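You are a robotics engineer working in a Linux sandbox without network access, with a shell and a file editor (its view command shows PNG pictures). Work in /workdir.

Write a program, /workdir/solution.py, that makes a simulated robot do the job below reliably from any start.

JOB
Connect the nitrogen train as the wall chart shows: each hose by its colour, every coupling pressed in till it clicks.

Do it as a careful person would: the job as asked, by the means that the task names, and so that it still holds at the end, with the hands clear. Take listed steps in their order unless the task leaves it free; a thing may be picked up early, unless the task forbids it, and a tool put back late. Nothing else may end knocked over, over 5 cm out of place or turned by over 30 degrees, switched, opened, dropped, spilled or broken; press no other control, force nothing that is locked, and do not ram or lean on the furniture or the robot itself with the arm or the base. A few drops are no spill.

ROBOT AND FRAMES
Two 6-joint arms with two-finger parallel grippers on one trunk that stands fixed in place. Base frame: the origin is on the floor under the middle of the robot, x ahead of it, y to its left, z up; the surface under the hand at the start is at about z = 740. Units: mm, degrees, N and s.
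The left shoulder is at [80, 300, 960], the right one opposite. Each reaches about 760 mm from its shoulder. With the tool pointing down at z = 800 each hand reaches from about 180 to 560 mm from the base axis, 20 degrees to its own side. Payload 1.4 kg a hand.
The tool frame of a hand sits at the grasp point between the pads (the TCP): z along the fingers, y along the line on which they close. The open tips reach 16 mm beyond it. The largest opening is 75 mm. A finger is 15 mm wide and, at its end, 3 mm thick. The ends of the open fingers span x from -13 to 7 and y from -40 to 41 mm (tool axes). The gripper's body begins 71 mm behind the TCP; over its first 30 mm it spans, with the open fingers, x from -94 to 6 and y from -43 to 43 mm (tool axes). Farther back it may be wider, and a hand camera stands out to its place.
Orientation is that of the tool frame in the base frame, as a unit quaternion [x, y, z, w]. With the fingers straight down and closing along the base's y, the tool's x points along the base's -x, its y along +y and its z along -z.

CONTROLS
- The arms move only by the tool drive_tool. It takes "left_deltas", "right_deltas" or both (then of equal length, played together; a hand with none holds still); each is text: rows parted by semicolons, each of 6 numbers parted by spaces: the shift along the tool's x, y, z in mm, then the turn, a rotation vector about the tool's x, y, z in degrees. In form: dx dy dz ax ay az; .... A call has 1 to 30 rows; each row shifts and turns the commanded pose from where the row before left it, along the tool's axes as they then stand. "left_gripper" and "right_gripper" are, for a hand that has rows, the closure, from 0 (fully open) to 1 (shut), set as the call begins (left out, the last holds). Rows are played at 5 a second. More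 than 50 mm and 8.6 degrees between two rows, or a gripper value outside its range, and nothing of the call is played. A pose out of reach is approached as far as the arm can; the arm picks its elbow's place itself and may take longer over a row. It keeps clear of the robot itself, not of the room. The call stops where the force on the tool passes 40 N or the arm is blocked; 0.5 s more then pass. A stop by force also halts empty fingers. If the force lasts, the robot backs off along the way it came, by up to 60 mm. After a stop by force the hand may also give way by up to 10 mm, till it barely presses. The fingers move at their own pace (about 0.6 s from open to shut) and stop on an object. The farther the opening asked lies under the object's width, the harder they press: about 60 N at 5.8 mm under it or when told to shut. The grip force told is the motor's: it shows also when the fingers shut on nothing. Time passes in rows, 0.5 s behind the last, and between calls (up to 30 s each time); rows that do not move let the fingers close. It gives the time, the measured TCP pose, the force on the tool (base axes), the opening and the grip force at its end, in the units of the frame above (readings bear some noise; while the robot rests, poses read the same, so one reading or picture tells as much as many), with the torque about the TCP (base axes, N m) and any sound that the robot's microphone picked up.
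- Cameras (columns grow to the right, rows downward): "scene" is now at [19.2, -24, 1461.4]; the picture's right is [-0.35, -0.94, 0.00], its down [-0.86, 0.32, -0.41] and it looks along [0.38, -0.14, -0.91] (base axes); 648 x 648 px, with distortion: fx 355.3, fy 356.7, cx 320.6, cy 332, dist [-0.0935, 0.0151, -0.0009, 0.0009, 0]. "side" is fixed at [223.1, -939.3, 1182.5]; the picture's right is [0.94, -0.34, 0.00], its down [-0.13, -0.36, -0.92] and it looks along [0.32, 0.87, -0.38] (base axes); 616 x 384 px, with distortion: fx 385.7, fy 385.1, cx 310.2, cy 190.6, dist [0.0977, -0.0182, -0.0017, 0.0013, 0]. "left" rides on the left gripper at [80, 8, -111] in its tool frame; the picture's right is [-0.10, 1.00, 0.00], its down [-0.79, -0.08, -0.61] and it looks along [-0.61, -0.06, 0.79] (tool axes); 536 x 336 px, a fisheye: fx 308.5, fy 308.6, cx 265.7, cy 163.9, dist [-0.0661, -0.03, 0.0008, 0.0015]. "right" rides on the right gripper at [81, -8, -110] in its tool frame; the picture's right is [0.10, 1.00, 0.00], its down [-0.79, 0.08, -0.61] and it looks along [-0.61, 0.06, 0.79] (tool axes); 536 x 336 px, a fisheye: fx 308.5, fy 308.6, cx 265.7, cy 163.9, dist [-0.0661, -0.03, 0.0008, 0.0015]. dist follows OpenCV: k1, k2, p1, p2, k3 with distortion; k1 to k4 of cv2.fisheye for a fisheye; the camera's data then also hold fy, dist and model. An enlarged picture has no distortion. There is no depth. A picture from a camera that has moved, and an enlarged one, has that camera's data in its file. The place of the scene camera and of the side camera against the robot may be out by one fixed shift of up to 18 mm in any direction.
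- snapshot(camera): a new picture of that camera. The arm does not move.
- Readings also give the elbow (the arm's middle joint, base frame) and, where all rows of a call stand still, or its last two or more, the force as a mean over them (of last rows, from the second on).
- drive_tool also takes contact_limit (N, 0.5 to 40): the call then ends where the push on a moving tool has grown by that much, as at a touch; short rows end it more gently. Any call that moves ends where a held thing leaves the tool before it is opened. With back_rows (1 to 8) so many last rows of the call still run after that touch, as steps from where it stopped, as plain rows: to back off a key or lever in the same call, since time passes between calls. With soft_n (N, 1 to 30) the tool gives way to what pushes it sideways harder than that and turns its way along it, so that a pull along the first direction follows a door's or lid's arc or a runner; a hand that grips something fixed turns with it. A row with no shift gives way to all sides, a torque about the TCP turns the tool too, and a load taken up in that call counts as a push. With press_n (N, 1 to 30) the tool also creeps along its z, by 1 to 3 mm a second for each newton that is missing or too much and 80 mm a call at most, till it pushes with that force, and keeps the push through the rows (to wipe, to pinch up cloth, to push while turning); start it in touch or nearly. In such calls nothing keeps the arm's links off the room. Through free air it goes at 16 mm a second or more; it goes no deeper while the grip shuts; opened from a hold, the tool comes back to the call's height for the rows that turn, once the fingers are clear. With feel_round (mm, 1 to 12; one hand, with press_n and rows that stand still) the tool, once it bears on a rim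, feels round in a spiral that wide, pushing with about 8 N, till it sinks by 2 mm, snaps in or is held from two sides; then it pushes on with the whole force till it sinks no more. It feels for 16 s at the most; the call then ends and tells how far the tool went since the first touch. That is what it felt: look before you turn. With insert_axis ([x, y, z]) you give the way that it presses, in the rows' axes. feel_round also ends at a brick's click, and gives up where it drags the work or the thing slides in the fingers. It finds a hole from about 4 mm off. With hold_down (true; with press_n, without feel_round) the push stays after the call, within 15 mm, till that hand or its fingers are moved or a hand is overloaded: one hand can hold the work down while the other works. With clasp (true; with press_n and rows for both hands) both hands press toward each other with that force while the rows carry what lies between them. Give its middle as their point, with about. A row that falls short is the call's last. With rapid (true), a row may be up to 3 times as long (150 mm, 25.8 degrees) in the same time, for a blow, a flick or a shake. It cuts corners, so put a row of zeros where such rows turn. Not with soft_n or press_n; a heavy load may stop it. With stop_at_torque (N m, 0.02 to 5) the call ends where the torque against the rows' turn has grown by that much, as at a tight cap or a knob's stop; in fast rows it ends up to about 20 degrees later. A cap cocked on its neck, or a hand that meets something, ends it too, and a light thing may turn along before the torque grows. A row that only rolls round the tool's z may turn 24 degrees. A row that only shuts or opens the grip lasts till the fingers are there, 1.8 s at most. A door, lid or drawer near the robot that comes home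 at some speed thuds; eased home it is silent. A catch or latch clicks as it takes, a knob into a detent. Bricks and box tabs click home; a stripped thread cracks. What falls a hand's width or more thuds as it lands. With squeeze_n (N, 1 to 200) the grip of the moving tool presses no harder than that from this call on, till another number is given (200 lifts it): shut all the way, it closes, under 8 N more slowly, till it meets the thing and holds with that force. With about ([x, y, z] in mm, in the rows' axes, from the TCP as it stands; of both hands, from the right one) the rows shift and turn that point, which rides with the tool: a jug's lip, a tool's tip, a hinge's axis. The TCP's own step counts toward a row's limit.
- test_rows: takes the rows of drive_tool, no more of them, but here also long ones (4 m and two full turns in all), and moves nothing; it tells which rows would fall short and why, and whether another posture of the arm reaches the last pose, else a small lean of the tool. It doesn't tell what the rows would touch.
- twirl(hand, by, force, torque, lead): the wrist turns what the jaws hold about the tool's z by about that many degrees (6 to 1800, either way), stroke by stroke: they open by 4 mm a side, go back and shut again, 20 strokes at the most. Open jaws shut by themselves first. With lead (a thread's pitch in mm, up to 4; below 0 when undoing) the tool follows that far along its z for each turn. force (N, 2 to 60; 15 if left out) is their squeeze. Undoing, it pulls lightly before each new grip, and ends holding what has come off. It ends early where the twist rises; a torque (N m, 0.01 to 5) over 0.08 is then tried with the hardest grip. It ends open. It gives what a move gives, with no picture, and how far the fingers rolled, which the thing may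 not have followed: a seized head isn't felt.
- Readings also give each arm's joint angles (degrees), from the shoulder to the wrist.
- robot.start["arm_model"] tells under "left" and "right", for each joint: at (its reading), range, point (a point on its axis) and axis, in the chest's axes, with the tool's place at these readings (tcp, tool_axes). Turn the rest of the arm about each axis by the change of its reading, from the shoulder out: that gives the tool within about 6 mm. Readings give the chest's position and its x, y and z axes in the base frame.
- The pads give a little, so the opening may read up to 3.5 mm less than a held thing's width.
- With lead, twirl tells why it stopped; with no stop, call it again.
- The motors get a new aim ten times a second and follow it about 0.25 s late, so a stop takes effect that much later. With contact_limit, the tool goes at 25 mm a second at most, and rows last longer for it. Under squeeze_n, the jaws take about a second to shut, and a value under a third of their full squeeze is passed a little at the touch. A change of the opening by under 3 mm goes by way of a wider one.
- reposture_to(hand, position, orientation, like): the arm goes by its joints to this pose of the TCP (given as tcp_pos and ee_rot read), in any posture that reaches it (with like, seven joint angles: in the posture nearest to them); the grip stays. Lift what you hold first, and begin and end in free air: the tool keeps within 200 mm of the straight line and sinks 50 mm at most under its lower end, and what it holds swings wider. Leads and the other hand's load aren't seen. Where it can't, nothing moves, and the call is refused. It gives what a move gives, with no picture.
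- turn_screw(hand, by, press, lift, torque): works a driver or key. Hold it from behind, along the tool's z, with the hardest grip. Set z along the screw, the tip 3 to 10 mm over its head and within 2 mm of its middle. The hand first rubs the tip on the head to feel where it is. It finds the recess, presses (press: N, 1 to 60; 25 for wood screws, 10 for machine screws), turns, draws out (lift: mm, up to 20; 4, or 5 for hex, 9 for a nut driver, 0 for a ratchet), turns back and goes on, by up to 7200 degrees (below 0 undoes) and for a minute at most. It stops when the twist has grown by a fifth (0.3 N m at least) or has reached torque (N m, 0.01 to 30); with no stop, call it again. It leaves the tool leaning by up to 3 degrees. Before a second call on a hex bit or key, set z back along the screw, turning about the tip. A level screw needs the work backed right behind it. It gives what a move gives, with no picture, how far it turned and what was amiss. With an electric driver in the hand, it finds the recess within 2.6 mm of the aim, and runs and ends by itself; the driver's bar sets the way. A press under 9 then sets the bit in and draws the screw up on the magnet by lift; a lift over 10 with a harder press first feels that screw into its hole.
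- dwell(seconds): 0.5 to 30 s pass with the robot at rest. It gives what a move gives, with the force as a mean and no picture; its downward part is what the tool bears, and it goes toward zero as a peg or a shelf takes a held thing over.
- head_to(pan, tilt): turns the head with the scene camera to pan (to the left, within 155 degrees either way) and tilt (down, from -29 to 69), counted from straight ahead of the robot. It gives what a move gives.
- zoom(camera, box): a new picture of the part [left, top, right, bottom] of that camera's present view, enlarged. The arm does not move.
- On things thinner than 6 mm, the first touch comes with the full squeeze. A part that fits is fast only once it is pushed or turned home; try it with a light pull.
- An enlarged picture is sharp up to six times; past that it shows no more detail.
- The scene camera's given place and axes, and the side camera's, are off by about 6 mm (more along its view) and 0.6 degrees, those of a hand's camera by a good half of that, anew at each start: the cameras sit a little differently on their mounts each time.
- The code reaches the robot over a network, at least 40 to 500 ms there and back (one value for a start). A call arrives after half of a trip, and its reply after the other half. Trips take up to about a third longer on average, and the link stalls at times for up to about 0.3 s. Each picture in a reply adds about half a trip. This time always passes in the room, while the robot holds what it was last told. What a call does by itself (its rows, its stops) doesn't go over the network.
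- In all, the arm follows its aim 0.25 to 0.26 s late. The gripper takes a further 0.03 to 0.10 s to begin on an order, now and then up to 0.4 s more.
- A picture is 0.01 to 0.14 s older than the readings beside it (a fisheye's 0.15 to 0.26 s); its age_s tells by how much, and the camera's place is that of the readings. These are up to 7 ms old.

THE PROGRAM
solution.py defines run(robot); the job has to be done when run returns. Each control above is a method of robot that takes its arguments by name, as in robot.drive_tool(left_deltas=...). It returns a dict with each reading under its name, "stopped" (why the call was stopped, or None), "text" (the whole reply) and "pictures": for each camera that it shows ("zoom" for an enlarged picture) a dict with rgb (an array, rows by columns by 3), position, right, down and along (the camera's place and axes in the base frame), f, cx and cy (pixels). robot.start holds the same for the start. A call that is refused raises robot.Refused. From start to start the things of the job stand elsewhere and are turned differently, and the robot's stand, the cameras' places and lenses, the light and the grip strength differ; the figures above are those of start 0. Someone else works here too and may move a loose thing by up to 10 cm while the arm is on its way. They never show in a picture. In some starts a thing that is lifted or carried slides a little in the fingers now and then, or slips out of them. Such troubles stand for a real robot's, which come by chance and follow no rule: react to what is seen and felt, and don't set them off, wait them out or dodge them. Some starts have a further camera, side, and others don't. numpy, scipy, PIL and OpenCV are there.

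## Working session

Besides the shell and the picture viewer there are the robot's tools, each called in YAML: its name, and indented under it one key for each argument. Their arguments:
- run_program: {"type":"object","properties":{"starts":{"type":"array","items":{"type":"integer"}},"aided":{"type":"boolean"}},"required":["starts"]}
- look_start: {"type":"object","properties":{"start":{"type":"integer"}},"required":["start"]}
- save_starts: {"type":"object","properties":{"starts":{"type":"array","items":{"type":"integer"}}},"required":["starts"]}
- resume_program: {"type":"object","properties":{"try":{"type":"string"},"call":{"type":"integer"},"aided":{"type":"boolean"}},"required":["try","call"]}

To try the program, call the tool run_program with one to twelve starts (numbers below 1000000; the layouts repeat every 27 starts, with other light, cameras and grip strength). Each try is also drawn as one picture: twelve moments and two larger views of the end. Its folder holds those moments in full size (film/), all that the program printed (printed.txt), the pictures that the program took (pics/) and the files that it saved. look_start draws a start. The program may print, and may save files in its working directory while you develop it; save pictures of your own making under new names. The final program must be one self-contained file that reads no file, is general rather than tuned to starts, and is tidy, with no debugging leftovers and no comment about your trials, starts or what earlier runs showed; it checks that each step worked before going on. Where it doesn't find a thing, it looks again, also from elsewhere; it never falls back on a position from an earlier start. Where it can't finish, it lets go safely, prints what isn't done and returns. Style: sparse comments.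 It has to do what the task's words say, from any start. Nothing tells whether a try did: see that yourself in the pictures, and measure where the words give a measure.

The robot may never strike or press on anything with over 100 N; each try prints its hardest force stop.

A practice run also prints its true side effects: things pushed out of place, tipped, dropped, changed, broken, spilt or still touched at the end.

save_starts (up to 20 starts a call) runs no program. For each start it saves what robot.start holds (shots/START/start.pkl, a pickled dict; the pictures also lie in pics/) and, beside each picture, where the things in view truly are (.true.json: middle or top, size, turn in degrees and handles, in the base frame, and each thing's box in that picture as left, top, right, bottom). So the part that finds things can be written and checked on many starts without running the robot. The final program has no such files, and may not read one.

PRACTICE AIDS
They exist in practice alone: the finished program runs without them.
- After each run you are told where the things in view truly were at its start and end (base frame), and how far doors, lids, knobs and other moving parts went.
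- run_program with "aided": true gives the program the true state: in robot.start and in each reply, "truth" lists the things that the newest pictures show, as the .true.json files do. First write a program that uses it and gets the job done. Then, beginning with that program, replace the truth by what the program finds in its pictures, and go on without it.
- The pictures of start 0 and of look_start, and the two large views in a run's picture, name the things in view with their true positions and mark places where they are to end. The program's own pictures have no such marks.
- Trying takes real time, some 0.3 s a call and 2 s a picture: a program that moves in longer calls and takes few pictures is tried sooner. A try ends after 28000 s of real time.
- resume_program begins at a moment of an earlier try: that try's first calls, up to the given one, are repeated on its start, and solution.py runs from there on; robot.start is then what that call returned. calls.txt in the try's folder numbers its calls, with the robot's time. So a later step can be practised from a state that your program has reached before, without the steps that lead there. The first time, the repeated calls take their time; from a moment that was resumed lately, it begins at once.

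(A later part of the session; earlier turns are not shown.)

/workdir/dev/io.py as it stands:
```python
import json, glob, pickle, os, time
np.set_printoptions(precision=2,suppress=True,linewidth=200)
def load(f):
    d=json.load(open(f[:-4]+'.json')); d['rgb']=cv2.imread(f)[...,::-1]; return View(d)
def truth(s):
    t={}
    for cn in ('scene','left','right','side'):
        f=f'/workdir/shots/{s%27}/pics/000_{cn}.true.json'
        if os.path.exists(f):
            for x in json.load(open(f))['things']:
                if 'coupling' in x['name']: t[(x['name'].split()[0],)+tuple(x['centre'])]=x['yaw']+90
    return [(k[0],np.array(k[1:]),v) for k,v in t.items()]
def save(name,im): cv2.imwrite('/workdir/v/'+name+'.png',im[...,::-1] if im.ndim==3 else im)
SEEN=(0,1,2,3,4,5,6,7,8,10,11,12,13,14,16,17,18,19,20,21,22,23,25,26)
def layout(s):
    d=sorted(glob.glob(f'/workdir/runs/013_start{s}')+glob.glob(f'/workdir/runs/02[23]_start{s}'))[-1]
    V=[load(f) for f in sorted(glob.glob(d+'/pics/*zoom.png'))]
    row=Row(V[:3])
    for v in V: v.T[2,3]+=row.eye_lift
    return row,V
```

View /workdir/v/s.png

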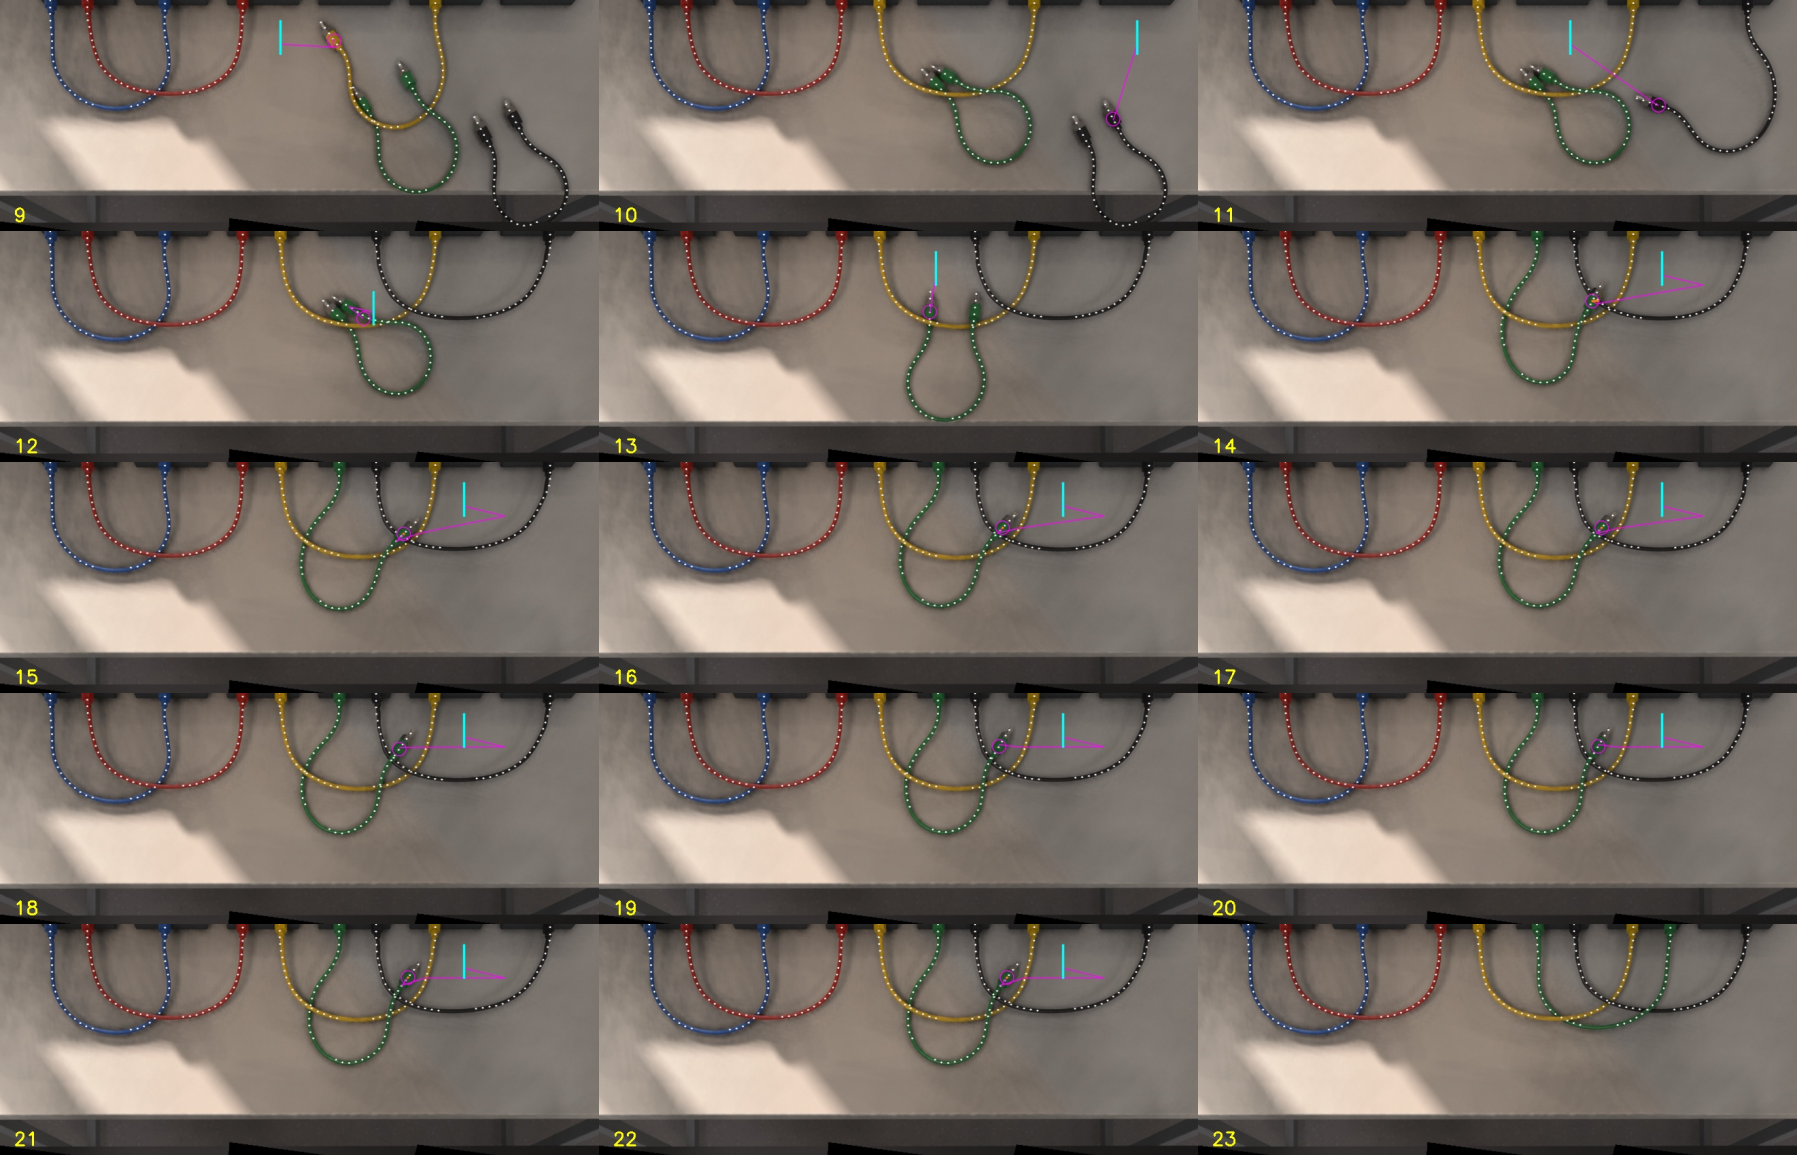

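```bash
cd /workdir; cat src/c_bench.py; cat src/a_geom.py | sed -n 1,141p
```

```text
TINTS = {"red": (33, 0.9), "yellow": (85, 1.2), "green": (173, 0.58), "blue": (241, 0.7)}


def colour_shares(rgb, ground):
    """How much each pixel shows each hose colour, judged against the colour of the ground."""
    level = (rgb.astype(np.float32) + 4) / (np.asarray(ground, np.float32) + 4)
    r, g, b = np.moveaxis(np.log(level), -1, 0)
    x, y = (r - g) / 2 ** 0.5, (r + g - 2 * b) / 6 ** 0.5
    hue, depth, value = np.degrees(np.arctan2(y, x)), np.hypot(x, y), level.max(-1)
    shares = {name: np.clip((depth / full - 0.22) / 0.36, 0, 1) * (np.abs(wrap(hue - middle)) < 26) * (value > 0.15)
              for name, (middle, full) in TINTS.items()}
    shares["black"] = np.clip((0.72 - value) / 0.27, 0, 1) * np.clip((0.3 - depth) / 0.1, 0, 1)
    return {name: share.astype(np.float32) for name, share in shares.items()}


def patch(along, across, step=1.5):
    """Points that fill a rectangle in a coupling's frame."""
    spans = [np.linspace(a, b, 1 + max(1, round((b - a) / step))) for a, b in (along, across)]
    return np.stack(np.meshgrid(*spans), -1).reshape(-1, 2)


def around(shifts, turns):
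    return np.stack(np.meshgrid(shifts, shifts, turns), -1).reshape(-1, 3)


class Coupling:
    """A coupling, loose or in a port. Its frame sits in the middle of the coloured sleeve, x towards the stem."""

    def __init__(self, colour, T, score, port=None):
        self.colour, self.T, self.score, self.port = colour, T, score, port

    @property
    def place(self):
        return self.T[:3, 3]

    @property
    def heading(self):
        return np.degrees(np.arctan2(self.T[1, 0], self.T[0, 0]))

    def seen_in(self, view):
        """This coupling as a close view shows it."""
        pixels = view.rgb.reshape(-1, 3)[::37]
        grey = pixels.min(1)
        shares = colour_shares(view.rgb, np.median(pixels[grey >= np.percentile(grey, 70)], 0))
        own = shares[self.colour]
        covered = np.maximum(own, 0.6 * np.max([s for name, s in shares.items() if name != "black"], 0))

        def best(changes):
            places = self.place + changes * [1, 1, 0]
            angles = np.radians(self.heading + changes[:, 2])
            along = np.c_[np.cos(angles), np.sin(angles), 0 * angles]
            across = unit(np.cross(places - view.T[:3, 3], along))
            frames = np.stack([along, across, np.cross(across, along)], 1)

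            def mean(image, points, height):
                points = np.c_[points, np.full(len(points), height)]
                return view.sample(view.project(places[:, None] + points @ frames), image).mean(1)

            beside = np.vstack([patch((-9, 9), (side * 9.5, side * 11.5), 3) for side in (1, -1)])
            behind = np.vstack([patch((-27, -23), (side * 5.5, side * 7.5)) for side in (1, -1)])
            scores = (0.5 * mean(covered, patch((-10, 9), (-7.5, 7.5), 2.5), 0) - 0.4 * mean(own, beside, 0)
                      + 0.3 * mean(covered, patch((4, 10), (-3, 3)), 7.5) - 0.15 * mean(own, behind, 0)
                      + 0.2 * mean(covered, patch((-18, -12), (-4, 4), 2), 0)
                      - (0.05 if self.colour == "black" else 0.3) * mean(own, patch((12, 17), (-3, 3)), 7.5))
            prior = ((changes / [35, 35, 60]) ** 2).sum(1)
            return changes[np.argmax(scores - prior)], scores[np.argmax(scores - prior)]

        rough, _ = best(around(np.arange(-8, 9, 2), np.arange(-12, 13, 4)))
        change, score = best(rough + around(np.arange(-1.5, 1.6, 0.5), np.arange(-3, 4, 1.5)))
        return Coupling(self.colour, level(self.place + change * [1, 1, 0], self.heading + change[2]), score)


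class Bench:
    """The bench from above, a pixel to the millimetre, with its hoses and loose couplings."""

    BODY = np.vstack([patch((-9.5, 9.5), (-7, 7)), patch((-17, -11), (-4, 4)), patch((-25, -19), (-1.5, 1.5))])
    NUT = patch((12.5, 17.5), (-6, 6))
    BESIDE = np.vstack([patch(along, across, step) * [1, side] for side in (1, -1) for along, across, step in (
        ((-9, 9), (10, 12), 3), ((-19, -12.5), (6.5, 9), 1.3), ((-25, -20.5), (5, 8), 1.5), ((21, 27), (5.5, 8), 2))])
    TAIL = np.vstack([patch((-s, -s + 0.1), (18 - s, s - 18), (s - 18) / 5)[::2] for s in (30, 36, 42)])

    def __init__(self, views, row):
        self.views, self.row, self.eye = views, row, views[0].T[:3, 3]
        self.corner = apply(row.T, [4, row.y[0] + 200, AXIS_Z])
        points = grid(self.corner, -row.left, -row.inward, int(row.y[0] - row.y[-1]) + 400, 340)
        self.image, self.seen = mosaic(views, points)
        self.image = cv2.GaussianBlur(self.image, (0, 0), 0.5)
        coarse = cv2.medianBlur(cv2.resize(self.image, None, fx=0.25, fy=0.25, interpolation=cv2.INTER_AREA), 17)
        ground = cv2.resize(coarse, self.image.shape[1::-1])
        self.ground = np.median(self.image[30:200][self.seen[30:200]], 0)
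        self.shares = colour_shares(self.image, np.maximum(ground, 0.7 * self.ground))
        dark = np.median((self.shares["black"] * self.seen)[150:, 150:-150], axis=1) > 0.2
        self.depth = 150 + (dark.argmax() if dark.any() else len(dark))
        self.shares["black"][:6] = self.shares["black"][self.depth - 5:] = 0
        wide = cv2.morphologyEx(self.shares["black"], cv2.MORPH_OPEN, np.ones((29, 29), np.uint8))
        self.hidden = ndimage.maximum_filter((wide > 0.5) | ~self.seen, 5)
        for share in self.shares.values():
            share[self.hidden] = 0
        self.hoses = np.max(list(self.shares.values()), 0)

    def pixels(self, points):
        """Columns and rows of points given as x + iy."""
        d = (flat(self.corner) - points) / flat(self.row.inward)
        return np.stack([d.imag, d.real], -1).astype(np.float32)

    def at(self, image, points):
        uv = self.pixels(points).reshape(len(points), -1, 2)
        return cv2.remap(image, uv, None, cv2.INTER_LINEAR, borderMode=cv2.BORDER_REPLICATE).reshape(points.shape)

    def apparent(self, points):
        """Where points that may lie higher appear on the bench."""
        return flat(on_level(self.eye, points, AXIS_Z))

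    def sample(self, image, poses, points):
        """The image at the points of each pose (x, y, heading)."""
        poses = np.atleast_2d(poses)
        return self.at(image, flat(poses)[:, None] + np.exp(1j * np.radians(poses[:, 2:])) * flat(points))

    def couplings(self, colour):
        own = self.shares[colour]
        covered = np.maximum(own, 0.6 * self.hoses)

        def best(poses):
            tail = self.sample(covered, poses, self.TAIL).reshape(len(poses), 3, -1).max(2).mean(1)
            scores = (self.sample(covered, poses, self.BODY).mean(1) - 0.25 * (1 - tail)
                      - 0.5 * self.sample(own, poses, self.BESIDE).mean(1)
                      - (0.06 if colour == "black" else 0.25) * self.sample(own, poses, self.NUT).mean(1))
            return poses[scores.argmax()], scores.max()

        thick = cv2.GaussianBlur(own, (0, 0), 4.5)
        spots = np.argwhere((thick == ndimage.maximum_filter(thick, 9)) & (thick > 0.45))
        found = []
        for i, j in sorted(spots, key=lambda spot: -thick[tuple(spot)])[:20]:
            start = (self.corner - j * self.row.left - i * self.row.inward)[:2]
            rough, _ = best(np.r_[start, 0] + around(np.arange(-8, 9, 2), np.arange(0, 360, 12)))
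            found.append(best(rough + around(np.arange(-2, 2.1, 0.5), np.arange(-12, 13, 2))))
        kept = []
        for (x, y, heading), score in sorted(found, key=lambda f: -f[1]):
            if score > 0.5 and all(np.hypot(*(c.place[:2] - [x, y])) > 14 for c in kept):
                kept.append(Coupling(colour, level([x, y, AXIS_Z], heading), score))
        return kept

    def in_port(self, port, colour):
        """A coupling of this colour in a port, as deep as fits best; its score tells whether it is there."""
        row, place = self.row, self.row.ports[port]
        corner = place + 17 * row.left + 10 * row.inward
        image = mosaic(self.views, grid(corner, -row.left / 2, -row.inward / 2, 69, 144))[0]
        angles = np.linspace(0, 6.3, 24)[:, None]
        rim = np.cos(angles) * row.left + np.sin(angles) * UP

        def silhouette(*cylinders):
            shape = np.zeros(image.shape[:2], np.float32)
            for *span, radius in cylinders:
                points = np.vstack([place - ahead * row.inward + radius * rim for ahead in span])
                uv = 2 * (corner - on_level(self.eye, points, PORT_Z)) @ np.c_[row.left, row.inward]
                cv2.fillConvexPoly(shape, cv2.convexHull(np.int32(8 * uv)), 1, shift=3)
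            return cv2.GaussianBlur(shape, (0, 0), 1)

        share = colour_shares(image, self.ground)[colour]
        shape = silhouette((0 if colour == "black" else 8.7, 27.3, 8.2), (27, 35.3, 5), (35, 70, 3))[6:114, 6:63]
        weight = np.ones_like(share)
        if colour == "black":
            # Black shows well against the ring and the bench, but hardly against the face.
            grey = image.mean(2, dtype=np.float32) / self.ground.mean(dtype=np.float32)
            behind = np.maximum(np.minimum(grey[:, :7].mean(1), grey[:, -7:].mean(1))[:, None], 0.7 * silhouette((0, 0, 8.5)))
            weight = np.clip(behind / 0.35 - 0.9, 0.1, 1)
            share = np.clip((0.95 - grey / behind) / 0.35, 0, 1)
        sums = [cv2.matchTemplate(weight * a, b, cv2.TM_CCORR) for a, b in ((share, shape), (share, 0 * shape + 1), (1, shape))]
        match = 2 * sums[0] / (sums[1] + sums[2])
        out = (match.max(1).argmax() - 6) / 2
        return Coupling(colour, row.before(port, out - SEATED), match.max(), port)
from collections import Counter
from contextlib import suppress
from dataclasses import dataclass
from functools import cache, partial
from itertools import combinations, islice, permutations, product

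import cv2
import numpy as np
from scipy import ndimage
from scipy.optimize import least_squares, linear_sum_assignment
from scipy.spatial.transform import Rotation

TABLE = 740.0
UP = np.array([0.0, 0.0, 1.0])


def pose(R, p):
    T = np.eye(4)
    T[:3, :3], T[:3, 3] = R, p
    return T


def rot(vec):
    """Rotation matrix of a rotation vector in degrees."""
    return cv2.Rodrigues(np.radians(np.asarray(vec, float)))[0]


def level(place, heading):
    return pose(rot([0, 0, heading]), place)


def raised(T, height):
    return pose(T[:3, :3], T[:3, 3] + height * UP)


def shift(x, y=0.0, z=0.0):
    return pose(np.eye(3), [x, y, z])


def flat(points):
    """Points as x + iy."""
    return points[..., 0] + 1j * points[..., 1]


def lifted(points, z):
    return np.stack(np.broadcast_arrays(points.real, points.imag, z), -1)


def rotvec(R):
    return Rotation.from_matrix(R).as_rotvec(degrees=True)


def inv(T):
    return pose(T[:3, :3].T, -T[:3, :3].T @ T[:3, 3])


def apply(T, points):
    return np.asarray(points, float) @ T[:3, :3].T + T[:3, 3]


def unit(v):
    return v / np.linalg.norm(v, axis=-1, keepdims=True)


def nudged(T, d):
    """T shifted by d[:3] and turned about its own origin by d[3:], both in the outer axes."""
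    return pose(rot(d[3:]) @ T[:3, :3], T[:3, 3] + d[:3])


def gap(A, B):
    """The nudge that takes pose A to pose B."""
    return np.r_[B[:3, 3] - A[:3, 3], rotvec(B[:3, :3] @ A[:3, :3].T)]


def wrap(angle):
    return (angle + 180) % 360 - 180


class View:
    """A picture with its camera; T is the camera's pose, which a better estimate may replace."""

    def __init__(self, data):
        self.rgb = np.ascontiguousarray(data["rgb"])
        self.h, self.w = self.rgb.shape[:2]
        axes = np.array([data["right"], data["down"], data["along"]], float).T
        self.T = pose(Rotation.from_matrix(axes).as_matrix(), data["position"])
        self.f = np.array([data["f"], data.get("fy", data["f"])])
        self.c = np.array([data["cx"], data["cy"]])
        self.dist = data.get("dist")
        self.fisheye = data.get("model") == "fisheye"

    def pixels(self, X):
        """Pixels of points given in the camera's own axes."""
        if self.fisheye:
            r = np.maximum(np.hypot(X[..., 0], X[..., 1]), 1e-9)
            t = np.minimum(np.arctan2(r, X[..., 2]), 1.35)
            k = self.dist
            t2 = t * t
            x = X[..., :2] * (t * (1 + t2 * (k[0] + t2 * (k[1] + t2 * (k[2] + t2 * k[3])))) / r)[..., None]
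        else:
            x = X[..., :2] / np.maximum(X[..., 2:], 1e-3)
            if self.dist is not None:
                r2 = np.minimum((x * x).sum(-1, keepdims=True), 2.0)
                x = x * (1 + self.dist[0] * r2 + self.dist[1] * r2 * r2)
        return x * self.f + self.c

    def project(self, points, T=None):
        return self.pixels(apply(inv(self.T if T is None else T), points))

    def inside(self, uv, margin=1):
        return ((uv[..., 0] >= margin) & (uv[..., 0] <= self.w - 1 - margin)
                & (uv[..., 1] >= margin) & (uv[..., 1] <= self.h - 1 - margin))

    def sample(self, uv, image=None):
        image = self.rgb if image is None else image
        return cv2.remap(image, uv.astype(np.float32), None, cv2.INTER_LINEAR, borderMode=cv2.BORDER_REPLICATE)


def mosaic(views, points):
    """The views' colours at a grid of points, each from the view that has it most central."""
    out = np.zeros(points.shape[:2] + (3,), np.uint8)
    best = np.zeros(points.shape[:2])
    for view in views:
        uv = view.project(points)
        depth = np.minimum(np.minimum(uv[..., 0], view.w - 1 - uv[..., 0]),
                           np.minimum(uv[..., 1], view.h - 1 - uv[..., 1]))
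        take = depth > best
        out[take] = view.sample(uv)[take]
        best[take] = depth[take]
    return out, best > 0


def grid(origin, across, down, width, height):
    u, v = np.meshgrid(np.arange(width), np.arange(height))
    return origin + u[..., None] * np.asarray(across, float) + v[..., None] * np.asarray(down, float)


def on_level(eye, points, z):
    """Where the rays from the eye through the points meet the height z."""
    d = points - eye
    return eye + d * ((z - eye[2]) / d[..., 2])[..., None]
```

```bash
cd /workdir; cat dev/hook.py; cat src/e_hand.py; ls runs/037_start233/pics | head -8; ls runs/037_start233/pics | wc -l; cat x.sh; cat dev/x10.py
```

```text
# ---- dev logging ----
import pickle, time, os, sys
np.set_printoptions(precision=1, suppress=True, linewidth=200)
DEV = dict(truth=[], n=0, shots=[], job=None, off=np.zeros(3), benches=[], notes=[])
def _true(colour, near):
    c = [t for t in DEV['truth'] if t['name'] == colour + ' coupling']
    if not c: return None
    t = min(c, key=lambda t: np.linalg.norm(np.array(t['centre']) + DEV['off'] - near))
    return np.r_[np.array(t['centre']) + DEV['off'], wrap(t['yaw'] + 90), t['tilt'] - 90]
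LOG = open('log.txt', 'w', buffering=1)
_print = print
def print(*a, **k): _print(*a, file=LOG)
def _say(*a): print('[%d %.0fs]' % (DEV['n'], DEV['job'].link.now['time']), *a)
def _wrap(cls, name, after=None, before=None):
    f = getattr(cls, name)
    def g(self, *a, **k):
        if before: before(self, *a, **k)
        n = DEV['n']; r = f(self, *a, **k); DEV['calls'] = DEV['n'] - n
        if after: after(self, r, *a, **k)
        return r
    setattr(cls, name, g)
def _call(self, r, name, **k):
    DEV['n'] += 1
    if r.get('truth'): DEV['truth'] = r['truth']
    if r.get('stopped') or 'out of reach' in r['text'] and name != 'test_rows' or r.get('heard') not in (None, '', 'snap'):
        _say('  !', r.get('heard'), r.get('stopped'), [v for k, v in r.items() if 'out of reach' in k])
def _state(self, *a, **k):
    j = DEV['job']
    hands = [{a: (list(b) if isinstance(b, list) else b) for a, b in h.__dict__.items() if a not in ('link', 'row', 'whole')} for h in j.hands]
    g = DEV.get('g')
    DEV.setdefault('states', {})[DEV['n']] = dict(hands=hands, row=j.row and dict(j.row.__dict__), off=DEV['off'],
        job={a: (b.copy() if hasattr(b, 'copy') else b) for a, b in j.__dict__.items() if a not in ('link', 'hands', 'row', 'whole', 'tried')},
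        whole=getattr(j, 'whole', None) and j.whole.__dict__,
        g=g and dict(g.__dict__, hand=g.hand.side, coupling=dict(g.coupling.__dict__)))
def _make(cls, d):
    o = cls.__new__(cls); o.__dict__.update(d); return o
def restore(robot, run, n):
    st = pickle.load(open('/workdir/shots/%d/start.pkl' % (int(run.split('start')[1]) % 27), 'rb'))
    S = pickle.load(open('/workdir/runs/%s/states.pkl' % run, 'rb'))[n]
    now = robot.start; job = DEV['job'] = Job(type('R', (), dict(start=st, Refused=KeyError))); job.link.robot, job.link.now = robot, now
    job.__dict__.update(S['job']); job.row = _make(Row, S['row']); job.whole = _make(View, S['whole']); DEV['n'] = n; DEV['off'] = S['off']; DEV['benches'].append(0)
    DEV['truth'] = now.get('truth', [])
    for h, d in zip(job.hands, S['hands']): h.__dict__.update(d); h.row = job.row
    if S['g']: DEV['g'] = _make(Grasp, dict(S['g'], hand=job.hands[S['g']['hand'] == 'right'], coupling=_make(Coupling, S['g']['coupling'])))
    return job
_wrap(Link, '__call__', _call, _state)
def _rowxy(row, c): x, y, _ = apply(inv(row.T), c.place); return -x, y, wrap(c.heading - row.yaw)
def draw(p, g=None, route=()):
    im = p.bench.image.copy(); px = lambda P: np.int32(16 * p.bench.pixels(P))
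    for h in p.hoses.values():
        for q in px(h.line)[::2]: cv2.circle(im, tuple(map(int, q)), 12, (255, 255, 255), -1, cv2.LINE_AA, 4)
    if g:
        P = flat(np.array([g.frame[:3, 3]] + [T[:3, 3] for T in route]))
        cv2.polylines(im, [px(P)], False, (255, 0, 255), 1, cv2.LINE_AA, 4); cv2.circle(im, tuple(map(int, px(P)[0])), 160, (255, 0, 255), 1, cv2.LINE_AA, 4)
        if len(route): cv2.polylines(im, [px(flat(apply(route[-1], [[-18, 0, 0], [30, 0, 0]])))], False, (0, 255, 255), 2, cv2.LINE_AA, 4)
        if g.sweep is not None: cv2.polylines(im, [px(flat(apply(g.frame, [[0, 0, 0], [g.sweep.real, g.sweep.imag, 0]])))], False, (255, 128, 0), 2, cv2.LINE_AA, 4)
    return im
def _bench(g=None, route=()):
    im = draw(DEV['p'], g, route); cv2.putText(im, str(len(DEV['benches'])), (130, 325), 0, 0.9, (255, 255, 0), 2)
    cv2.imwrite('bench%02d.jpg' % len(DEV['benches']), im[..., ::-1])
def _survey(self, p, *a):
    ends = [c for h in p.hoses.values() for c in h.ends]; loose = [c for c in ends if c.port is None]
    if not DEV['benches'] and DEV['truth']:
        for _ in range(2):
            DEV['off'][:2] += np.median([(c.place + 6 * c.T[:3, 0] - _true(c.colour, c.place)[:3])[:2] for c in loose], 0)
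    DEV['benches'].append(0); DEV['p'] = p; _bench()
    _say('SURVEY', len(DEV['benches']), ' '.join('%s(%.0f,%.0f,%.0f%s)' % (c.colour[:3], *_rowxy(self.row, c), '|%.2f' % c.score if c.score < 0.8 else '') for c in loose),
         ' '.join('%d:%.1f' % (c.port, self.row.depth(c.T)) + ('|%.2f' % c.score if c.score < 0.75 else '') for c in ends if c.port is not None),
         'MISSING %s' % (set(self.wanted) - set(p.hoses)) if len(p.hoses) < 5 else '')
_wrap(Job, 'survey', _survey)
def _c(z): return 'None' if z is None else '(%.0f,%.0f)' % (z.real, z.imag)
def _g(g): return '%s %s(%.0f,%.0f,%.0f) st%.0f tilt%.0f turn%.0f open%.0f cost%.0f sweep %s retreat %s' % (g.hand.side, g.coupling.colour, *_rowxy(g.hand.row, g.coupling), g.station, g.tilt, g.turn, g.opening, g.cost, _c(g.sweep), _c(g.retreat))
def _perform(self, g, action, *a):
    route = next((x for x in a if isinstance(x, list)), ()); DEV['g'] = g; _bench(g, route); DEV['pull'] = []; DEV['pr'] = []
    name = 'LAY' if action.__name__ == 'lay' else 'PLUG' if a else 'PRESS'; DEV['notes'].append(name)
    _say(name, _g(g), *[x for x in a if not isinstance(x, list)], 'route', len(route))
_wrap(Job, 'perform', before=_perform)
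def _inhand(hand):
    g = DEV['g']; B = hand.tool() @ g.held(); t = _true(g.coupling.colour, B[:3, 3])
    if t is None: return ''
    return 'true-nom', inv(B)[:3, :3] @ (t[:3] - apply(B, [6, 0, 0])), 'yaw %.0f pitch %.0f' % (wrap(t[3] - np.degrees(np.arctan2(B[1, 0], B[0, 0]))), -t[4] - np.degrees(np.arcsin(B[2, 0])))
def _settle(self, miss, T, tol, point=(0, 0, 0), **k):
    DEV['miss'] = miss
    if np.any(np.abs(miss) > 2 * np.array(tol)): _say('   settle', DEV['calls'], miss, 'load', self.load)
_wrap(Arm, 'settle', _settle)
_wrap(Arm, 'grip', lambda self, w, o, **k: o == 0 and _say('   grip', w, 'miss', DEV['miss'], *_inhand(self)))
_wrap(Arm, 'weigh', lambda self, r: DEV.setdefault('pull', []).append(self.pull))
_haul = Arm.haul
def haul(self, *a):
    DEV['pull'] = []
    try: _haul(self, *a)
    finally: _say('   haul', np.array(DEV['pull']), *_inhand(self))
Arm.haul = haul
def _press(self, r, *stages):
    DEV['pr'].append('%.0fN:%.1f' % (max(F for T, F in stages), r))
_wrap(Insertion, 'push', _press)
def _probe(self, r):
    tried = r[0]
    _say('   probe', self.port, '%.1f,%.1f -> %.1f,%.1f' % (self.offset.real, self.offset.imag, tried.real, tried.imag), ' '.join(DEV['pr']), 'pull %.1f' % DEV['p0'], *DEV['h0'], 'SNAP' * self.hand.link.heard('snap')); DEV['pr'] = []
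def _p0(self): DEV['p0'] = self.hand.pull; DEV['h0'] = _inhand(self.hand)
_wrap(Insertion, 'probe', _probe, _p0)
_wrap(Job, 'press_in', lambda self, r, g: _say('   pressed', ' '.join(DEV['pr']), self.link.sounds))
def _seen(self, c, view):
    d = gap(np.eye(4), inv(self.T) @ c.T)[[0, 1, 5]]
    if c.score < 0.75 or np.any(np.abs(d) > [4, 2.5, 6]): _say('   seen %.2f' % c.score, d)
_wrap(Coupling, 'seen_in', _seen)
_wrap(Hand, 'calibrate', lambda self, ok, shots: _say('calib', self.side, ok, len(shots), [len(s[0]) for s in self.sightings], self.errors))
_wrap(Hand, 'locate', lambda self, v: np.abs(self.local).max() > 2.5 and _say('   locate', len(self.sightings[-1][0]), self.local))
def finish(job, t):
    sys.stdout.flush(); pickle.dump(DEV['states'], open('states.pkl', 'wb'))
    for f in (_say, _print): f('clicked', len(job.clicked), 'setbacks', {k: v for k, v in job.setbacks.items() if v}, 'steps', len(DEV['notes']), 'real', round(time.time() - t))
_run = run
_wrap(Job, '__init__', lambda self, r, *a: DEV.update(job=self))
def run(robot):
    t = time.time()
    try: _run(robot)
    finally: finish(DEV['job'], t)


def fingertip(views, guess, side):
    """The pixel of a dark finger's tip, from the views that show it against a light ground, or None."""
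    u, v = corner = np.round(guess).astype(int) - 22
    crops = np.array([view.rgb[v:v + 48, u:u + 45].max(2) for view in views], np.float32)
    weights = np.maximum(np.percentile(crops[:, 8:32], 40, (1, 2)) / np.percentile(crops[:, -4:], 8, (1, 2)) - 1.3, 0)
    if np.count_nonzero(weights) < 2:
        return None
    area = cv2.resize(np.average(crops, 0, np.minimum(weights, 0.5)), None, fx=4, fy=4, interpolation=cv2.INTER_CUBIC)
    row, column = np.mgrid[-16:40, -36:37]
    wedge = np.float32((row < 0) | (side * column < -10 - 0.1 * row) | (side * column > 4 + 0.75 * row))
    match = cv2.matchTemplate(area, cv2.GaussianBlur(wedge, (0, 0), 2), cv2.TM_CCOEFF_NORMED)
    i, j = np.unravel_index(match.argmax(), match.shape)
    return corner + (np.array([j + 36, i + 18]) - 1.5) / 4 if match[i, j] > 0.85 else None


class Hand(Arm):
    """An arm that calibrates itself on the port rings and the fingertips that its camera sees."""

    def __init__(self, link, side):
        super().__init__(link, side)
        self.row, self.sightings, self.tips, self.finds = None, [], None, []

    def camera(self):
        return self.tool() @ self.mount()

    def snapshot(self):
        view = self.link.snapshot(self.side)
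        view.T = self.camera()
        return view

    def zoom(self, point, half):
        """An enlarged picture round a point."""
        view = self.link.zoom(self.side, self.whole, self.whole.project(point, self.camera()), half)
        view.T = self.camera()
        return view

    def rings(self, view, band, least):
        y = apply(inv(self.row.T), view.T[:3, 3])[1]
        return ring_peaks([view], self.row.face(y + 300, PORT_Z + band, 600, 2 * band), least)[0]

    def match(self, spots, reach):
        """Pairs ring sightings with ports, allowing for a common shift along the row."""
        shifts = (spots[:, None] - self.row.ports) @ self.row.left
        best = (0.0, [], [])
        for i, j in np.argwhere(np.abs(shifts) < reach):
            room = 4 + 0.002 * reach * np.abs((spots - spots[i]) @ self.row.left)
            which, ports = np.nonzero(np.abs(shifts - shifts[i, j]) < room[:, None])
            best = max(best, (len(which) - 0.9 * abs(shifts[i, j]) / reach, which, ports), key=lambda b: b[0])
        return best[1:]

    def refit(self):
        q, ports, pixels = (np.concatenate(part) for part in zip(*self.sightings))

        def misfit(errors):
            mount = self.mount(errors)
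            T = self.modelled(q, errors) @ mount
            rings = self.whole.pixels(np.einsum("nij,ni->nj", T[:, :3, :3], ports - T[:, :3, 3])) - pixels
            tips = self.whole.project(self.tips[0], mount) - self.tips[1]
            rings = rings / (1 + (rings ** 2).sum(1, keepdims=True) / 2) ** 0.25
            return np.r_[rings.ravel(), 5 * tips.ravel(), errors / SPREAD]

        fit = least_squares(misfit, self.errors, x_scale=SPREAD)
        self.errors = fit.x
        return np.median(np.abs(fit.fun[:2 * len(q)]))

    def note(self, q, view, spots, reach):
        which, ports = self.match(spots, reach)
        if len(which):
            self.sightings.append((np.tile(q, (len(which), 1)), self.row.ports[ports], view.project(spots[which])))
        return len(which)

    def calibrate(self, shots):
        """Fits the arm's errors to snapshots, given as (joint readings, view), taken with open fingers."""
        y = self.reading("gripper_width") / 2 + 1.6
        tips = np.array([[7, y, 16], [7, -y, 16]])
        views = [view for _, view in shots]
        pixels = [fingertip(views, self.whole.project(tip, self.given_mount), np.sign(tip[1])) for tip in tips]
        if pixels[0] is None or pixels[1] is None:
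            return False
        self.tips, self.errors = (tips, np.array(pixels)), np.zeros(len(SPREAD))
        for band, reach, least, fewest in ((80, 60, 0.72, 3), (35, 20, 0.8, 1)):
            self.sightings = []
            for q, view in shots:
                view.T = self.modelled(q, self.errors) @ self.mount()
                spots = self.rings(view, band, least)
                if len(spots) >= fewest:
                    self.note(q, view, spots, reach)
            if len(self.sightings) < 3:
                return False
            misfit = self.refit()
        return misfit < 1.0 and len(self.sightings) >= 4

    def locate(self):
        """Corrects the tool's pose here by the rings in view."""
        self.local = np.zeros(6)
        view = self.snapshot()
        spots = self.rings(view, 25, 0.82)
        if self.note(self.joints(), view, spots[np.abs(spots[:, 2] - PORT_Z) < 7], 7):
            self.refit()
            _, ports, pixels = self.sightings[-1]
            T, mount = self.tool(), self.mount()
            self.local = least_squares(
                lambda d: np.r_[(view.project(ports, nudged(T, d) @ mount) - pixels).ravel() / 0.5,
                                d / [1, 1, 1, 0.2, 0.2, 0.2]], self.local, loss="soft_l1").x
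            view.T = self.camera()
        return view
000_left.json
000_left.png
000_right.json
000_right.png
000_scene.json
000_scene.png
000_side.json
000_side.png
308
#!/bin/sh
cd /workdir; ./build.sh dev; cat dev/xlib.py dev/$1.py >> solution.py

def _cl(self, p):
    if len(DEV['benches']) == 1:
        B = self.close_looks()
        cv2.imwrite('close.jpg', np.vstack([b.image[:, :, ::-1] for b in B]))
        for c in self.wanted:
            H = [Tracer(b, c).hose([]) for b in B]; h = max(filter(None, H), key=lambda h: h.score, default=None)
            _say('CLOSE', c, ['%.2f' % x.score if x else None for x in H], h and ['(%.0f,%.0f,%.0f|%.2f)' % (*_rowxy(self.row, e), e.score) for e in h.ends])
_wrap(Job, 'survey', _cl)
```

```bash
cd /workdir; ls runs/037_start233/pics | tail -30 | tr '\n' ' '; echo; cat runs/037_start233/pics/$(ls runs/037_start233/pics | grep json | tail -1) | head -c 900; echo; sed -n 405,412p runs/037_start233/calls.txt | cut -c1-200; grep "grip" runs/037_start233/log.txt | tail -9; cat src/d_arm.py | sed -n 1,75p
```

```text
810_right.json 810_right.png 826_right.json 826_right.png 840_zoom.json 840_zoom.png 841_zoom.json 841_zoom.png 843_zoom.json 843_zoom.png 845_right.json 845_right.png 846_zoom.json 846_zoom.png 848_zoom.json 848_zoom.png 849_zoom.json 849_zoom.png 850_zoom.json 850_zoom.png 852_right.json 852_right.png 867_right.json 867_right.png 919_zoom.json 919_zoom.png 920_zoom.json 920_zoom.png 921_zoom.json 921_zoom.png 
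{"position": [34.8, -11.3, 1471.8], "right": [-0.1379, -0.9904, 0.0], "down": [-0.8393, 0.1169, -0.531], "along": [0.5259, -0.0732, -0.8474], "f": 1191.1, "cx": -72.6, "cy": 251.9, "age_s": 0.036}
405 619.2 s zoom
406 619.5 s zoom
407 624.4 s drive_tool
408 624.6 s snapshot
409 624.9 s zoom
410 626.5 s drive_tool
411 628.7 s drive_tool
412 630.2 s drive_tool
[319 490s]    grip 15.0 miss [-1.1 -1.2  0.4] true-nom [ 5.5 -3.3 -0.8] yaw -2 pitch 1
[356 545s]    grip 8.0 miss [2.8 1.4 1.9] true-nom [ 0.1 -3.6  1.5] yaw -8 pitch 4
[373 571s]    grip 15.8 miss [1.6 0.5 0.4] true-nom [-2.  -0.1 -0.3] yaw 2 pitch -3
[423 642s]    grip 15.4 miss [2.5 2.5 2.3] true-nom [-11.2   1.9   3.3] yaw -4 pitch -3
[464 703s]    grip 14.8 miss [ 1.  -0.4  2.1] true-nom [4.4 1.5 8.1] yaw 1 pitch 2
[595 885s]    grip 15.4 miss [2.6 0.3 2.5] true-nom [-8.4  1.8 11.5] yaw 3 pitch -2
[719 1078s]    grip 15.8 miss [1.4 0.2 1. ] true-nom [-8.2  1.6  9.9] yaw 1 pitch 2
[760 1141s]    grip 14.1 miss [0.5 0.  1. ] true-nom [-7.5  1.2  5.8] yaw -4 pitch 7
[801 1207s]    grip 15.8 miss [0.9 0.9 1.1] true-nom [-6.4  1.5  8.8] yaw 1 pitch 7


STIFFNESS = np.array([80.0, 80, 80, 10, 10, 10])
FRICTION = np.array([0.28, 0.7, 0.55, 0.55, 0.42, 0.42])
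JOINTS, MOST_LOAD = [0, 1, 3, 4, 5, 6], 4.5
SPREAD = np.r_[[3.0] * 6, 20, 20, 8, 5, 5, 6, 3, 3, 6, 0.4, 0.4, 0.4]


def attitude(yaw, tilt):
    """Fingers pointing down, swung forward by tilt towards the heading yaw."""
    return rot([0, 0, yaw]) @ rot([0, 180 - tilt, 0])


class Link:
    """Calls the robot and keeps its newest readings and the sounds it heard."""

    def __init__(self, robot):
        self.robot, self.now, self.sounds = robot, robot.start, []

    def __call__(self, name, **arguments):
        try:
            reply = getattr(self.robot, name)(**arguments)
        except self.robot.Refused as refusal:
            raise Trouble(f"{name} was refused: {refusal}") from refusal
        if "left_tcp_pos" in reply:
            self.now = reply
        if reply.get("heard"):
            self.sounds.append(str(reply["heard"]))
        return reply

    def heard(self, *words):
        return any(word in sound for sound in self.sounds for word in words)

    def snapshot(self, camera):
        return View(self("snapshot", camera=camera)["pictures"][camera])

    def zoom(self, camera, whole, middle, half):
        half = int(min(half, whole.w / 2, whole.h / 2))
        u, v = (int(np.clip(m, half, size - half)) for m, size in zip(middle, (whole.w, whole.h)))
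        return View(self("zoom", camera=camera, box=[u - half, v - half, u + half, v + half])["pictures"]["zoom"])


class Arm:
    """One arm. chain() is the tool's pose as the motors tell it; tool() is the calibrated pose."""

    def __init__(self, link, side):
        self.link, self.side, self.sign = link, side, 1 if side == "left" else -1
        start = link.now
        model = start["arm_model"][side]
        chest = pose(np.array(start["chest axes"]).T, start["chest position"])
        self.zero, self.range = np.array(model["at"])[JOINTS], np.array(model["range"])[JOINTS]
        self.axes = unit(np.array(model["axis"])[JOINTS] @ chest[:3, :3].T)
        self.points = apply(chest, np.array(model["point"])[JOINTS])
        self.twists = np.zeros((6, 4, 4))
        for S, axis, point in zip(self.twists, self.axes, self.points):
            S[:3, :3], S[:3, 3] = np.cross(np.eye(3), axis), np.cross(point, axis)
        self.home = chest @ pose(Rotation.from_matrix(np.array(model["tool_axes"]).T).as_matrix(), model["tcp"])
        self.whole = View(start["pictures"][side])
        self.given_mount = inv(self.home) @ self.whole.T
        self.errors, self.local = np.zeros(len(SPREAD)), np.zeros(6)
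        self.rest = np.array([-47.0, -5, 100, 80, 90, 0])
        self.resync()

    def reading(self, name):
        return self.link.now[f"{self.side}_{name}"]

    def read_pose(self):
        return pose(Rotation.from_quat(self.reading("ee_rot")).as_matrix(), self.reading("tcp_pos"))

    def joints(self):
        return self.invert(self.read_pose(), np.array(self.reading("joint angles"))[JOINTS])[0]

    def resync(self):
        self.aim, self.load, self.pull, self.adrift = self.joints(), np.zeros(6), 0.0, True
```

```bash
cd /workdir; sed -n 75,261p src/d_arm.py; cat dev/t18.py; nproc
```

```text
    def anchor(self):
        """Makes the commanded pose known exactly. The hand has to be in free air."""
        if self.adrift:
            self.resync()
            T = self.chain(self.aim)
            self.link("reposture_to", hand=self.side, position=T[:3, 3].tolist(),
                      orientation=Rotation.from_matrix(T[:3, :3]).as_quat().tolist(), like=self.reading("joint angles"))
            self.adrift = False

    def links(self, q):
        angles = np.radians(q - self.zero)[..., None, None]
        turns = np.eye(4) + np.sin(angles) * self.twists + (1 - np.cos(angles)) * (self.twists @ self.twists)
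        for i in range(1, 6):
            turns[..., i, :, :] = turns[..., i - 1, :, :] @ turns[..., i, :, :]
        return turns

    def chain(self, q):
        return self.links(q)[..., 5, :, :] @ self.home

    def jacobian(self, q):
        """Millimetres and degrees of the tool for each degree of a joint."""
        links = self.links(q)
        axes = np.einsum("ijk,ik->ij", links[:, :3, :3], self.axes)
        points = np.einsum("ijk,ik->ij", links[:, :3, :3], self.points) + links[:, :3, 3]
        return np.vstack([np.radians(np.cross(axes, (links[5] @ self.home)[:3, 3] - points)).T, axes.T])

    def invert(self, T, q):
        for _ in range(25):
            miss = gap(self.chain(q), T)
            if np.abs(miss).max() < 0.005:
                return q, True
            J = self.jacobian(q)
            step = np.linalg.solve(J.T @ J + 1e-3 * np.eye(6), J.T @ miss)
            q = q + step / max(1, np.abs(step).max() / 20)
        return q, False

    def modelled(self, q, errors):
        T = self.chain(q + errors[:6]) @ pose(np.eye(3), errors[9:12])
        T[..., :3, 3] += errors[6:9]
        return T

    def mount(self, errors=None):
        errors = self.errors if errors is None else errors
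        return self.given_mount @ pose(rot(errors[15:18]), errors[12:15])

    def tool(self, q=None):
        return nudged(self.modelled(self.joints() if q is None else q, self.errors), self.local)

    def solve(self, T, near=None, margin=2.0):
        """The joint readings that put the tool at T, or None."""
        T = nudged(T, -self.local - np.r_[self.errors[6:9], 0, 0, 0]) @ pose(np.eye(3), -self.errors[9:12])
        if near is None:
            x, y = T[:2, 3] - self.points[0, :2]
            near = np.array([-self.sign * np.degrees(np.arctan2(y, x)), 15, 125, 30, 90, 0])
        q, found = self.invert(T, near)
        q = q - self.errors[:6]
        return q if found and np.all((q > self.range[:, 0] + margin) & (q < self.range[:, 1] - margin)) else None

    def rows(self, path, start):
        poses = self.chain(np.array([start, *path]))
        steps = [inv(a) @ b for a, b in zip(poses, poses[1:])]
        return "; ".join(" ".join(f"{x:.3f}" for x in [*T[:3, 3], *rotvec(T[:3, :3])]) for T in steps)

    def between(self, a, b, step=40.0, turn=7.0):
        """Joint values from a to b, at most a step and a turn of the tool apart."""
        poses = self.chain(np.linspace(a, b, 9))
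        longest = np.max([np.linalg.norm(gap(A, B).reshape(2, 3), axis=1) for A, B in zip(poses, poses[1:])], 0)
        return list(np.linspace(a, b, 1 + int(np.ceil(8 * max(longest[0] / step, longest[1] / turn, 0.01))))[1:])

    def play(self, waypoints, step=40.0, **options):
        """Commands the joints through the waypoints."""
        path = []
        for q in waypoints:
            q = np.clip(q, self.range[:, 0] + 0.3, self.range[:, 1] - 0.3)
            path += self.between(path[-1] if path else self.aim, q, step)
        for i in range(0, len(path), 30):
            reply = self.link("drive_tool", **{f"{self.side}_deltas": self.rows(path[i:i + 30], self.aim)}, **options)
            self.aim = path[i:i + 30][-1]
            if reply["stopped"] or "out of reach" in reply["text"]:
                self.resync()
                raise Trouble(f"the {self.side} arm: {reply['stopped'] or 'out of reach'}")

    def bending(self, q):
        """The degrees by which each joint yields to a newton along each axis."""
        return np.degrees(np.degrees(self.jacobian(q)[:3].T) / 1000 / STIFFNESS[:, None])

    def weigh(self):
        """Updates how far a load, such as a hose's pull, bends the joints beyond their friction, and its force."""
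        q = self.joints()
        lag = self.aim - q
        self.load = np.clip(self.load, lag - FRICTION, lag + FRICTION)
        self.pull = np.linalg.norm(np.linalg.lstsq(np.vstack([self.bending(q), 0.15 * np.eye(3)]),
                                                   np.r_[self.load, 0, 0, 0], rcond=None)[0])
        self.load *= min(1, MOST_LOAD / max(self.pull, 1e-6))

    def follow(self, path, step=40.0, **options):
        """Plays a path of joint values, leading each joint by its load and friction."""
        path = np.array([self.joints(), *path])
        lead = np.zeros(6)
        aims = []
        for a, b in zip(path, path[1:]):
            lead = np.clip(lead + 5 * (b - a) * FRICTION, -FRICTION, FRICTION)
            aims.append(b + lead + self.load)
        self.play(aims, step, **options)
        self.weigh()

    def straight(self, poses, step):
        """Joint values along straight lines from the tool's pose through the poses."""
        path, T = [self.joints()], self.tool()
        for goal in poses:
            d = gap(T, goal)
            count = int(np.ceil(max(np.linalg.norm(d[:3]) / step, np.linalg.norm(d[3:]) / 6, 0.1)))
            for share in np.linspace(0, 1, count + 1)[1:]:
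                path.append(self.solve(nudged(T, d * share), path[-1], margin=0.0))
                if path[-1] is None:
                    raise Trouble(f"the {self.side} arm can't follow its way")
            T = goal
        return path[1:]

    def move(self, *poses, step=25.0, **options):
        self.follow(self.straight(poses, step), 45.0, **options)

    def creep(self, T, gain):
        """A short move that learns the lag of each joint that slides, for the next move in the same direction."""
        start, load, path = self.joints(), self.load, self.straight([T], 2.5)
        self.follow(path, 45.0)
        q, way = self.joints(), path[-1] - start
        slid = (np.abs(way) > 0.25) & ((q - start) * np.sign(way) > 0.1)
        self.load = np.where(slid, load + gain * (path[-1] - q), self.load)

    def haul(self, poses, limit):
        """Moves through the poses stretch by stretch, and goes back if the load pulls harder than the limit."""
        path = [self.joints(), *self.straight(poses, 17)]
        for i in range(1, len(path), 5):
            self.follow(path[i:i + 5], 45.0)
            if self.pull > limit:
                self.load = np.zeros(6)
                self.play(path[i::-1], 25.0)
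                raise Trouble("the hose is caught")

    def settle(self, T, tolerance, point=(0, 0, 0), tries=8):
        """Works a point of the tool to its place in T, though the joints stick and slip. Returns the miss."""
        goal, extra = apply(T, point), np.zeros(6)
        for _ in range(tries):
            q = self.joints()
            here = self.tool(q)
            miss = goal - apply(here, point)
            if np.all(np.abs(miss) <= tolerance) or self.pull > 8:
                break
            J = self.jacobian(q)
            J[:3] += np.radians(np.cross(J[3:].T, here[:3, :3] @ point)).T
            weights = 1 / np.r_[tolerance, 1.5, 1.5, 1.5]
            want = np.r_[miss, gap(here, T)[3:]] * weights
            step = min((self.fewest(J * weights[:, None], want, list(free)) for n in (1, 2, 3)
                        for free in combinations(range(6), n)), key=lambda option: option[0])[1]
            self.play([q + self.load + step + np.sign(step) * (0.8 * FRICTION + extra)])
            self.weigh()
            extra = np.where((step != 0) & ((self.joints() - q) * np.sign(step) < 0.1), extra + 0.1, 0)
        return apply(self.tool(), point) - goal

    @staticmethod
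    def fewest(J, want, free):
        """The expected miss and the step when only some joints move, each with its own scatter."""
        step = np.zeros(6)
        step[free] = np.linalg.lstsq(J[:, free], want, rcond=None)[0]
        return np.sum((J @ step - want) ** 2) + np.sum((0.2 * J[:, free]) ** 2), step

    def press(self, *stages):
        """Goes through stages (pose, force): the joints are led by as much as the force will bend them."""
        aims = []
        for T, force in stages:
            q = self.solve(T, self.joints(), margin=0.0)
            if q is None:
                raise Trouble(f"the {self.side} arm can't reach there")
            aims.append(q + self.load + self.bending(q) @ force)
        self.play(aims, 24.0)

    def aim_here(self):
        """Stops leading the joints, so that the hand stays put when it lets go of its load."""
        if np.abs(self.aim - self.joints()).max() > 1:
            self.play([self.joints()])
        self.load = np.zeros(6)

    def grip(self, opening, **options):
        self.play([self.aim] * 3, **{f"{self.side}_gripper": 1 - opening / 75}, **options)
        return self.reading("gripper_width")
# replan offline: t18.py RUN survey...
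import glob, sys, os, re
os.chdir('/tmp')
for f in sorted(glob.glob('/workdir/src/*.py'))+['/workdir/dev/hook.py','/workdir/dev/io.py']: exec(open(f).read())
print=_print
def rebuild(run,k):
    d='/workdir/runs/'+run; n=int(re.search(r'\[(\d+) \d+s\] SURVEY %d '%k,open(d+'/log.txt').read()).group(1))
    S=pickle.load(open(d+'/states.pkl','rb')); n0=max(m for m in S if m<=n-1)
    st=pickle.load(open('/workdir/shots/%d/start.pkl'%(int(run.split('start')[1])%27),'rb'))
    job=restore(type('R',(),dict(start=st)),run,n0); job.tried=[]
    Z=[int(l.split()[0]) for l in open(d+'/calls.txt') if l.split()[-1]=='zoom']; F=sorted(glob.glob(d+'/pics/*_zoom.png'),key=lambda f:int(os.path.basename(f).split('_')[0]))
    V=[load(f) for z,f in zip(Z,F) if n-3<z<=n]
    for v in V: v.T[2,3]+=job.row.eye_lift
    job.park=lambda h:None; job.scene=lambda *a:V
    return job,Job.survey(job)
if __name__=='__main__' and len(sys.argv)>2:
    ims=[]
    for a in sys.argv[1:]:
        if 'start' in a: run=a; continue
        job,p=rebuild(run,int(a)); t=time.time(); m=p.next_move(Counter(),150); g=None; route=()
        if m:
            g,goal=m; route=p.route_to_spot(g,goal) if np.ndim(goal) else p.route_to_port(g,goal)
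            print(run,a,_g(g),'SPOT' if np.ndim(goal) else goal,len(route),{k[:3]:round(v) for k,v in p.ranking().items()},[round(c) for c,_ in p.options(g.coupling.colour)],'t%.1f'%(time.time()-t))
        im=draw(p,g,route); cv2.putText(im,run+':'+a,(120,330),0,0.8,(255,255,0),2); ims.append(im[:,110:-110])
    k=0.7 if len(ims)>4 else 1; n=3 if len(ims)>4 else 2
    ims=[cv2.resize(i,None,fx=k,fy=k,interpolation=cv2.INTER_AREA) for i in ims]; ims+=[ims[0]*0]*(-len(ims)%n)
    save('s',np.vstack([np.hstack(ims[i:i+n]) for i in range(0,len(ims),n)]))
2
```

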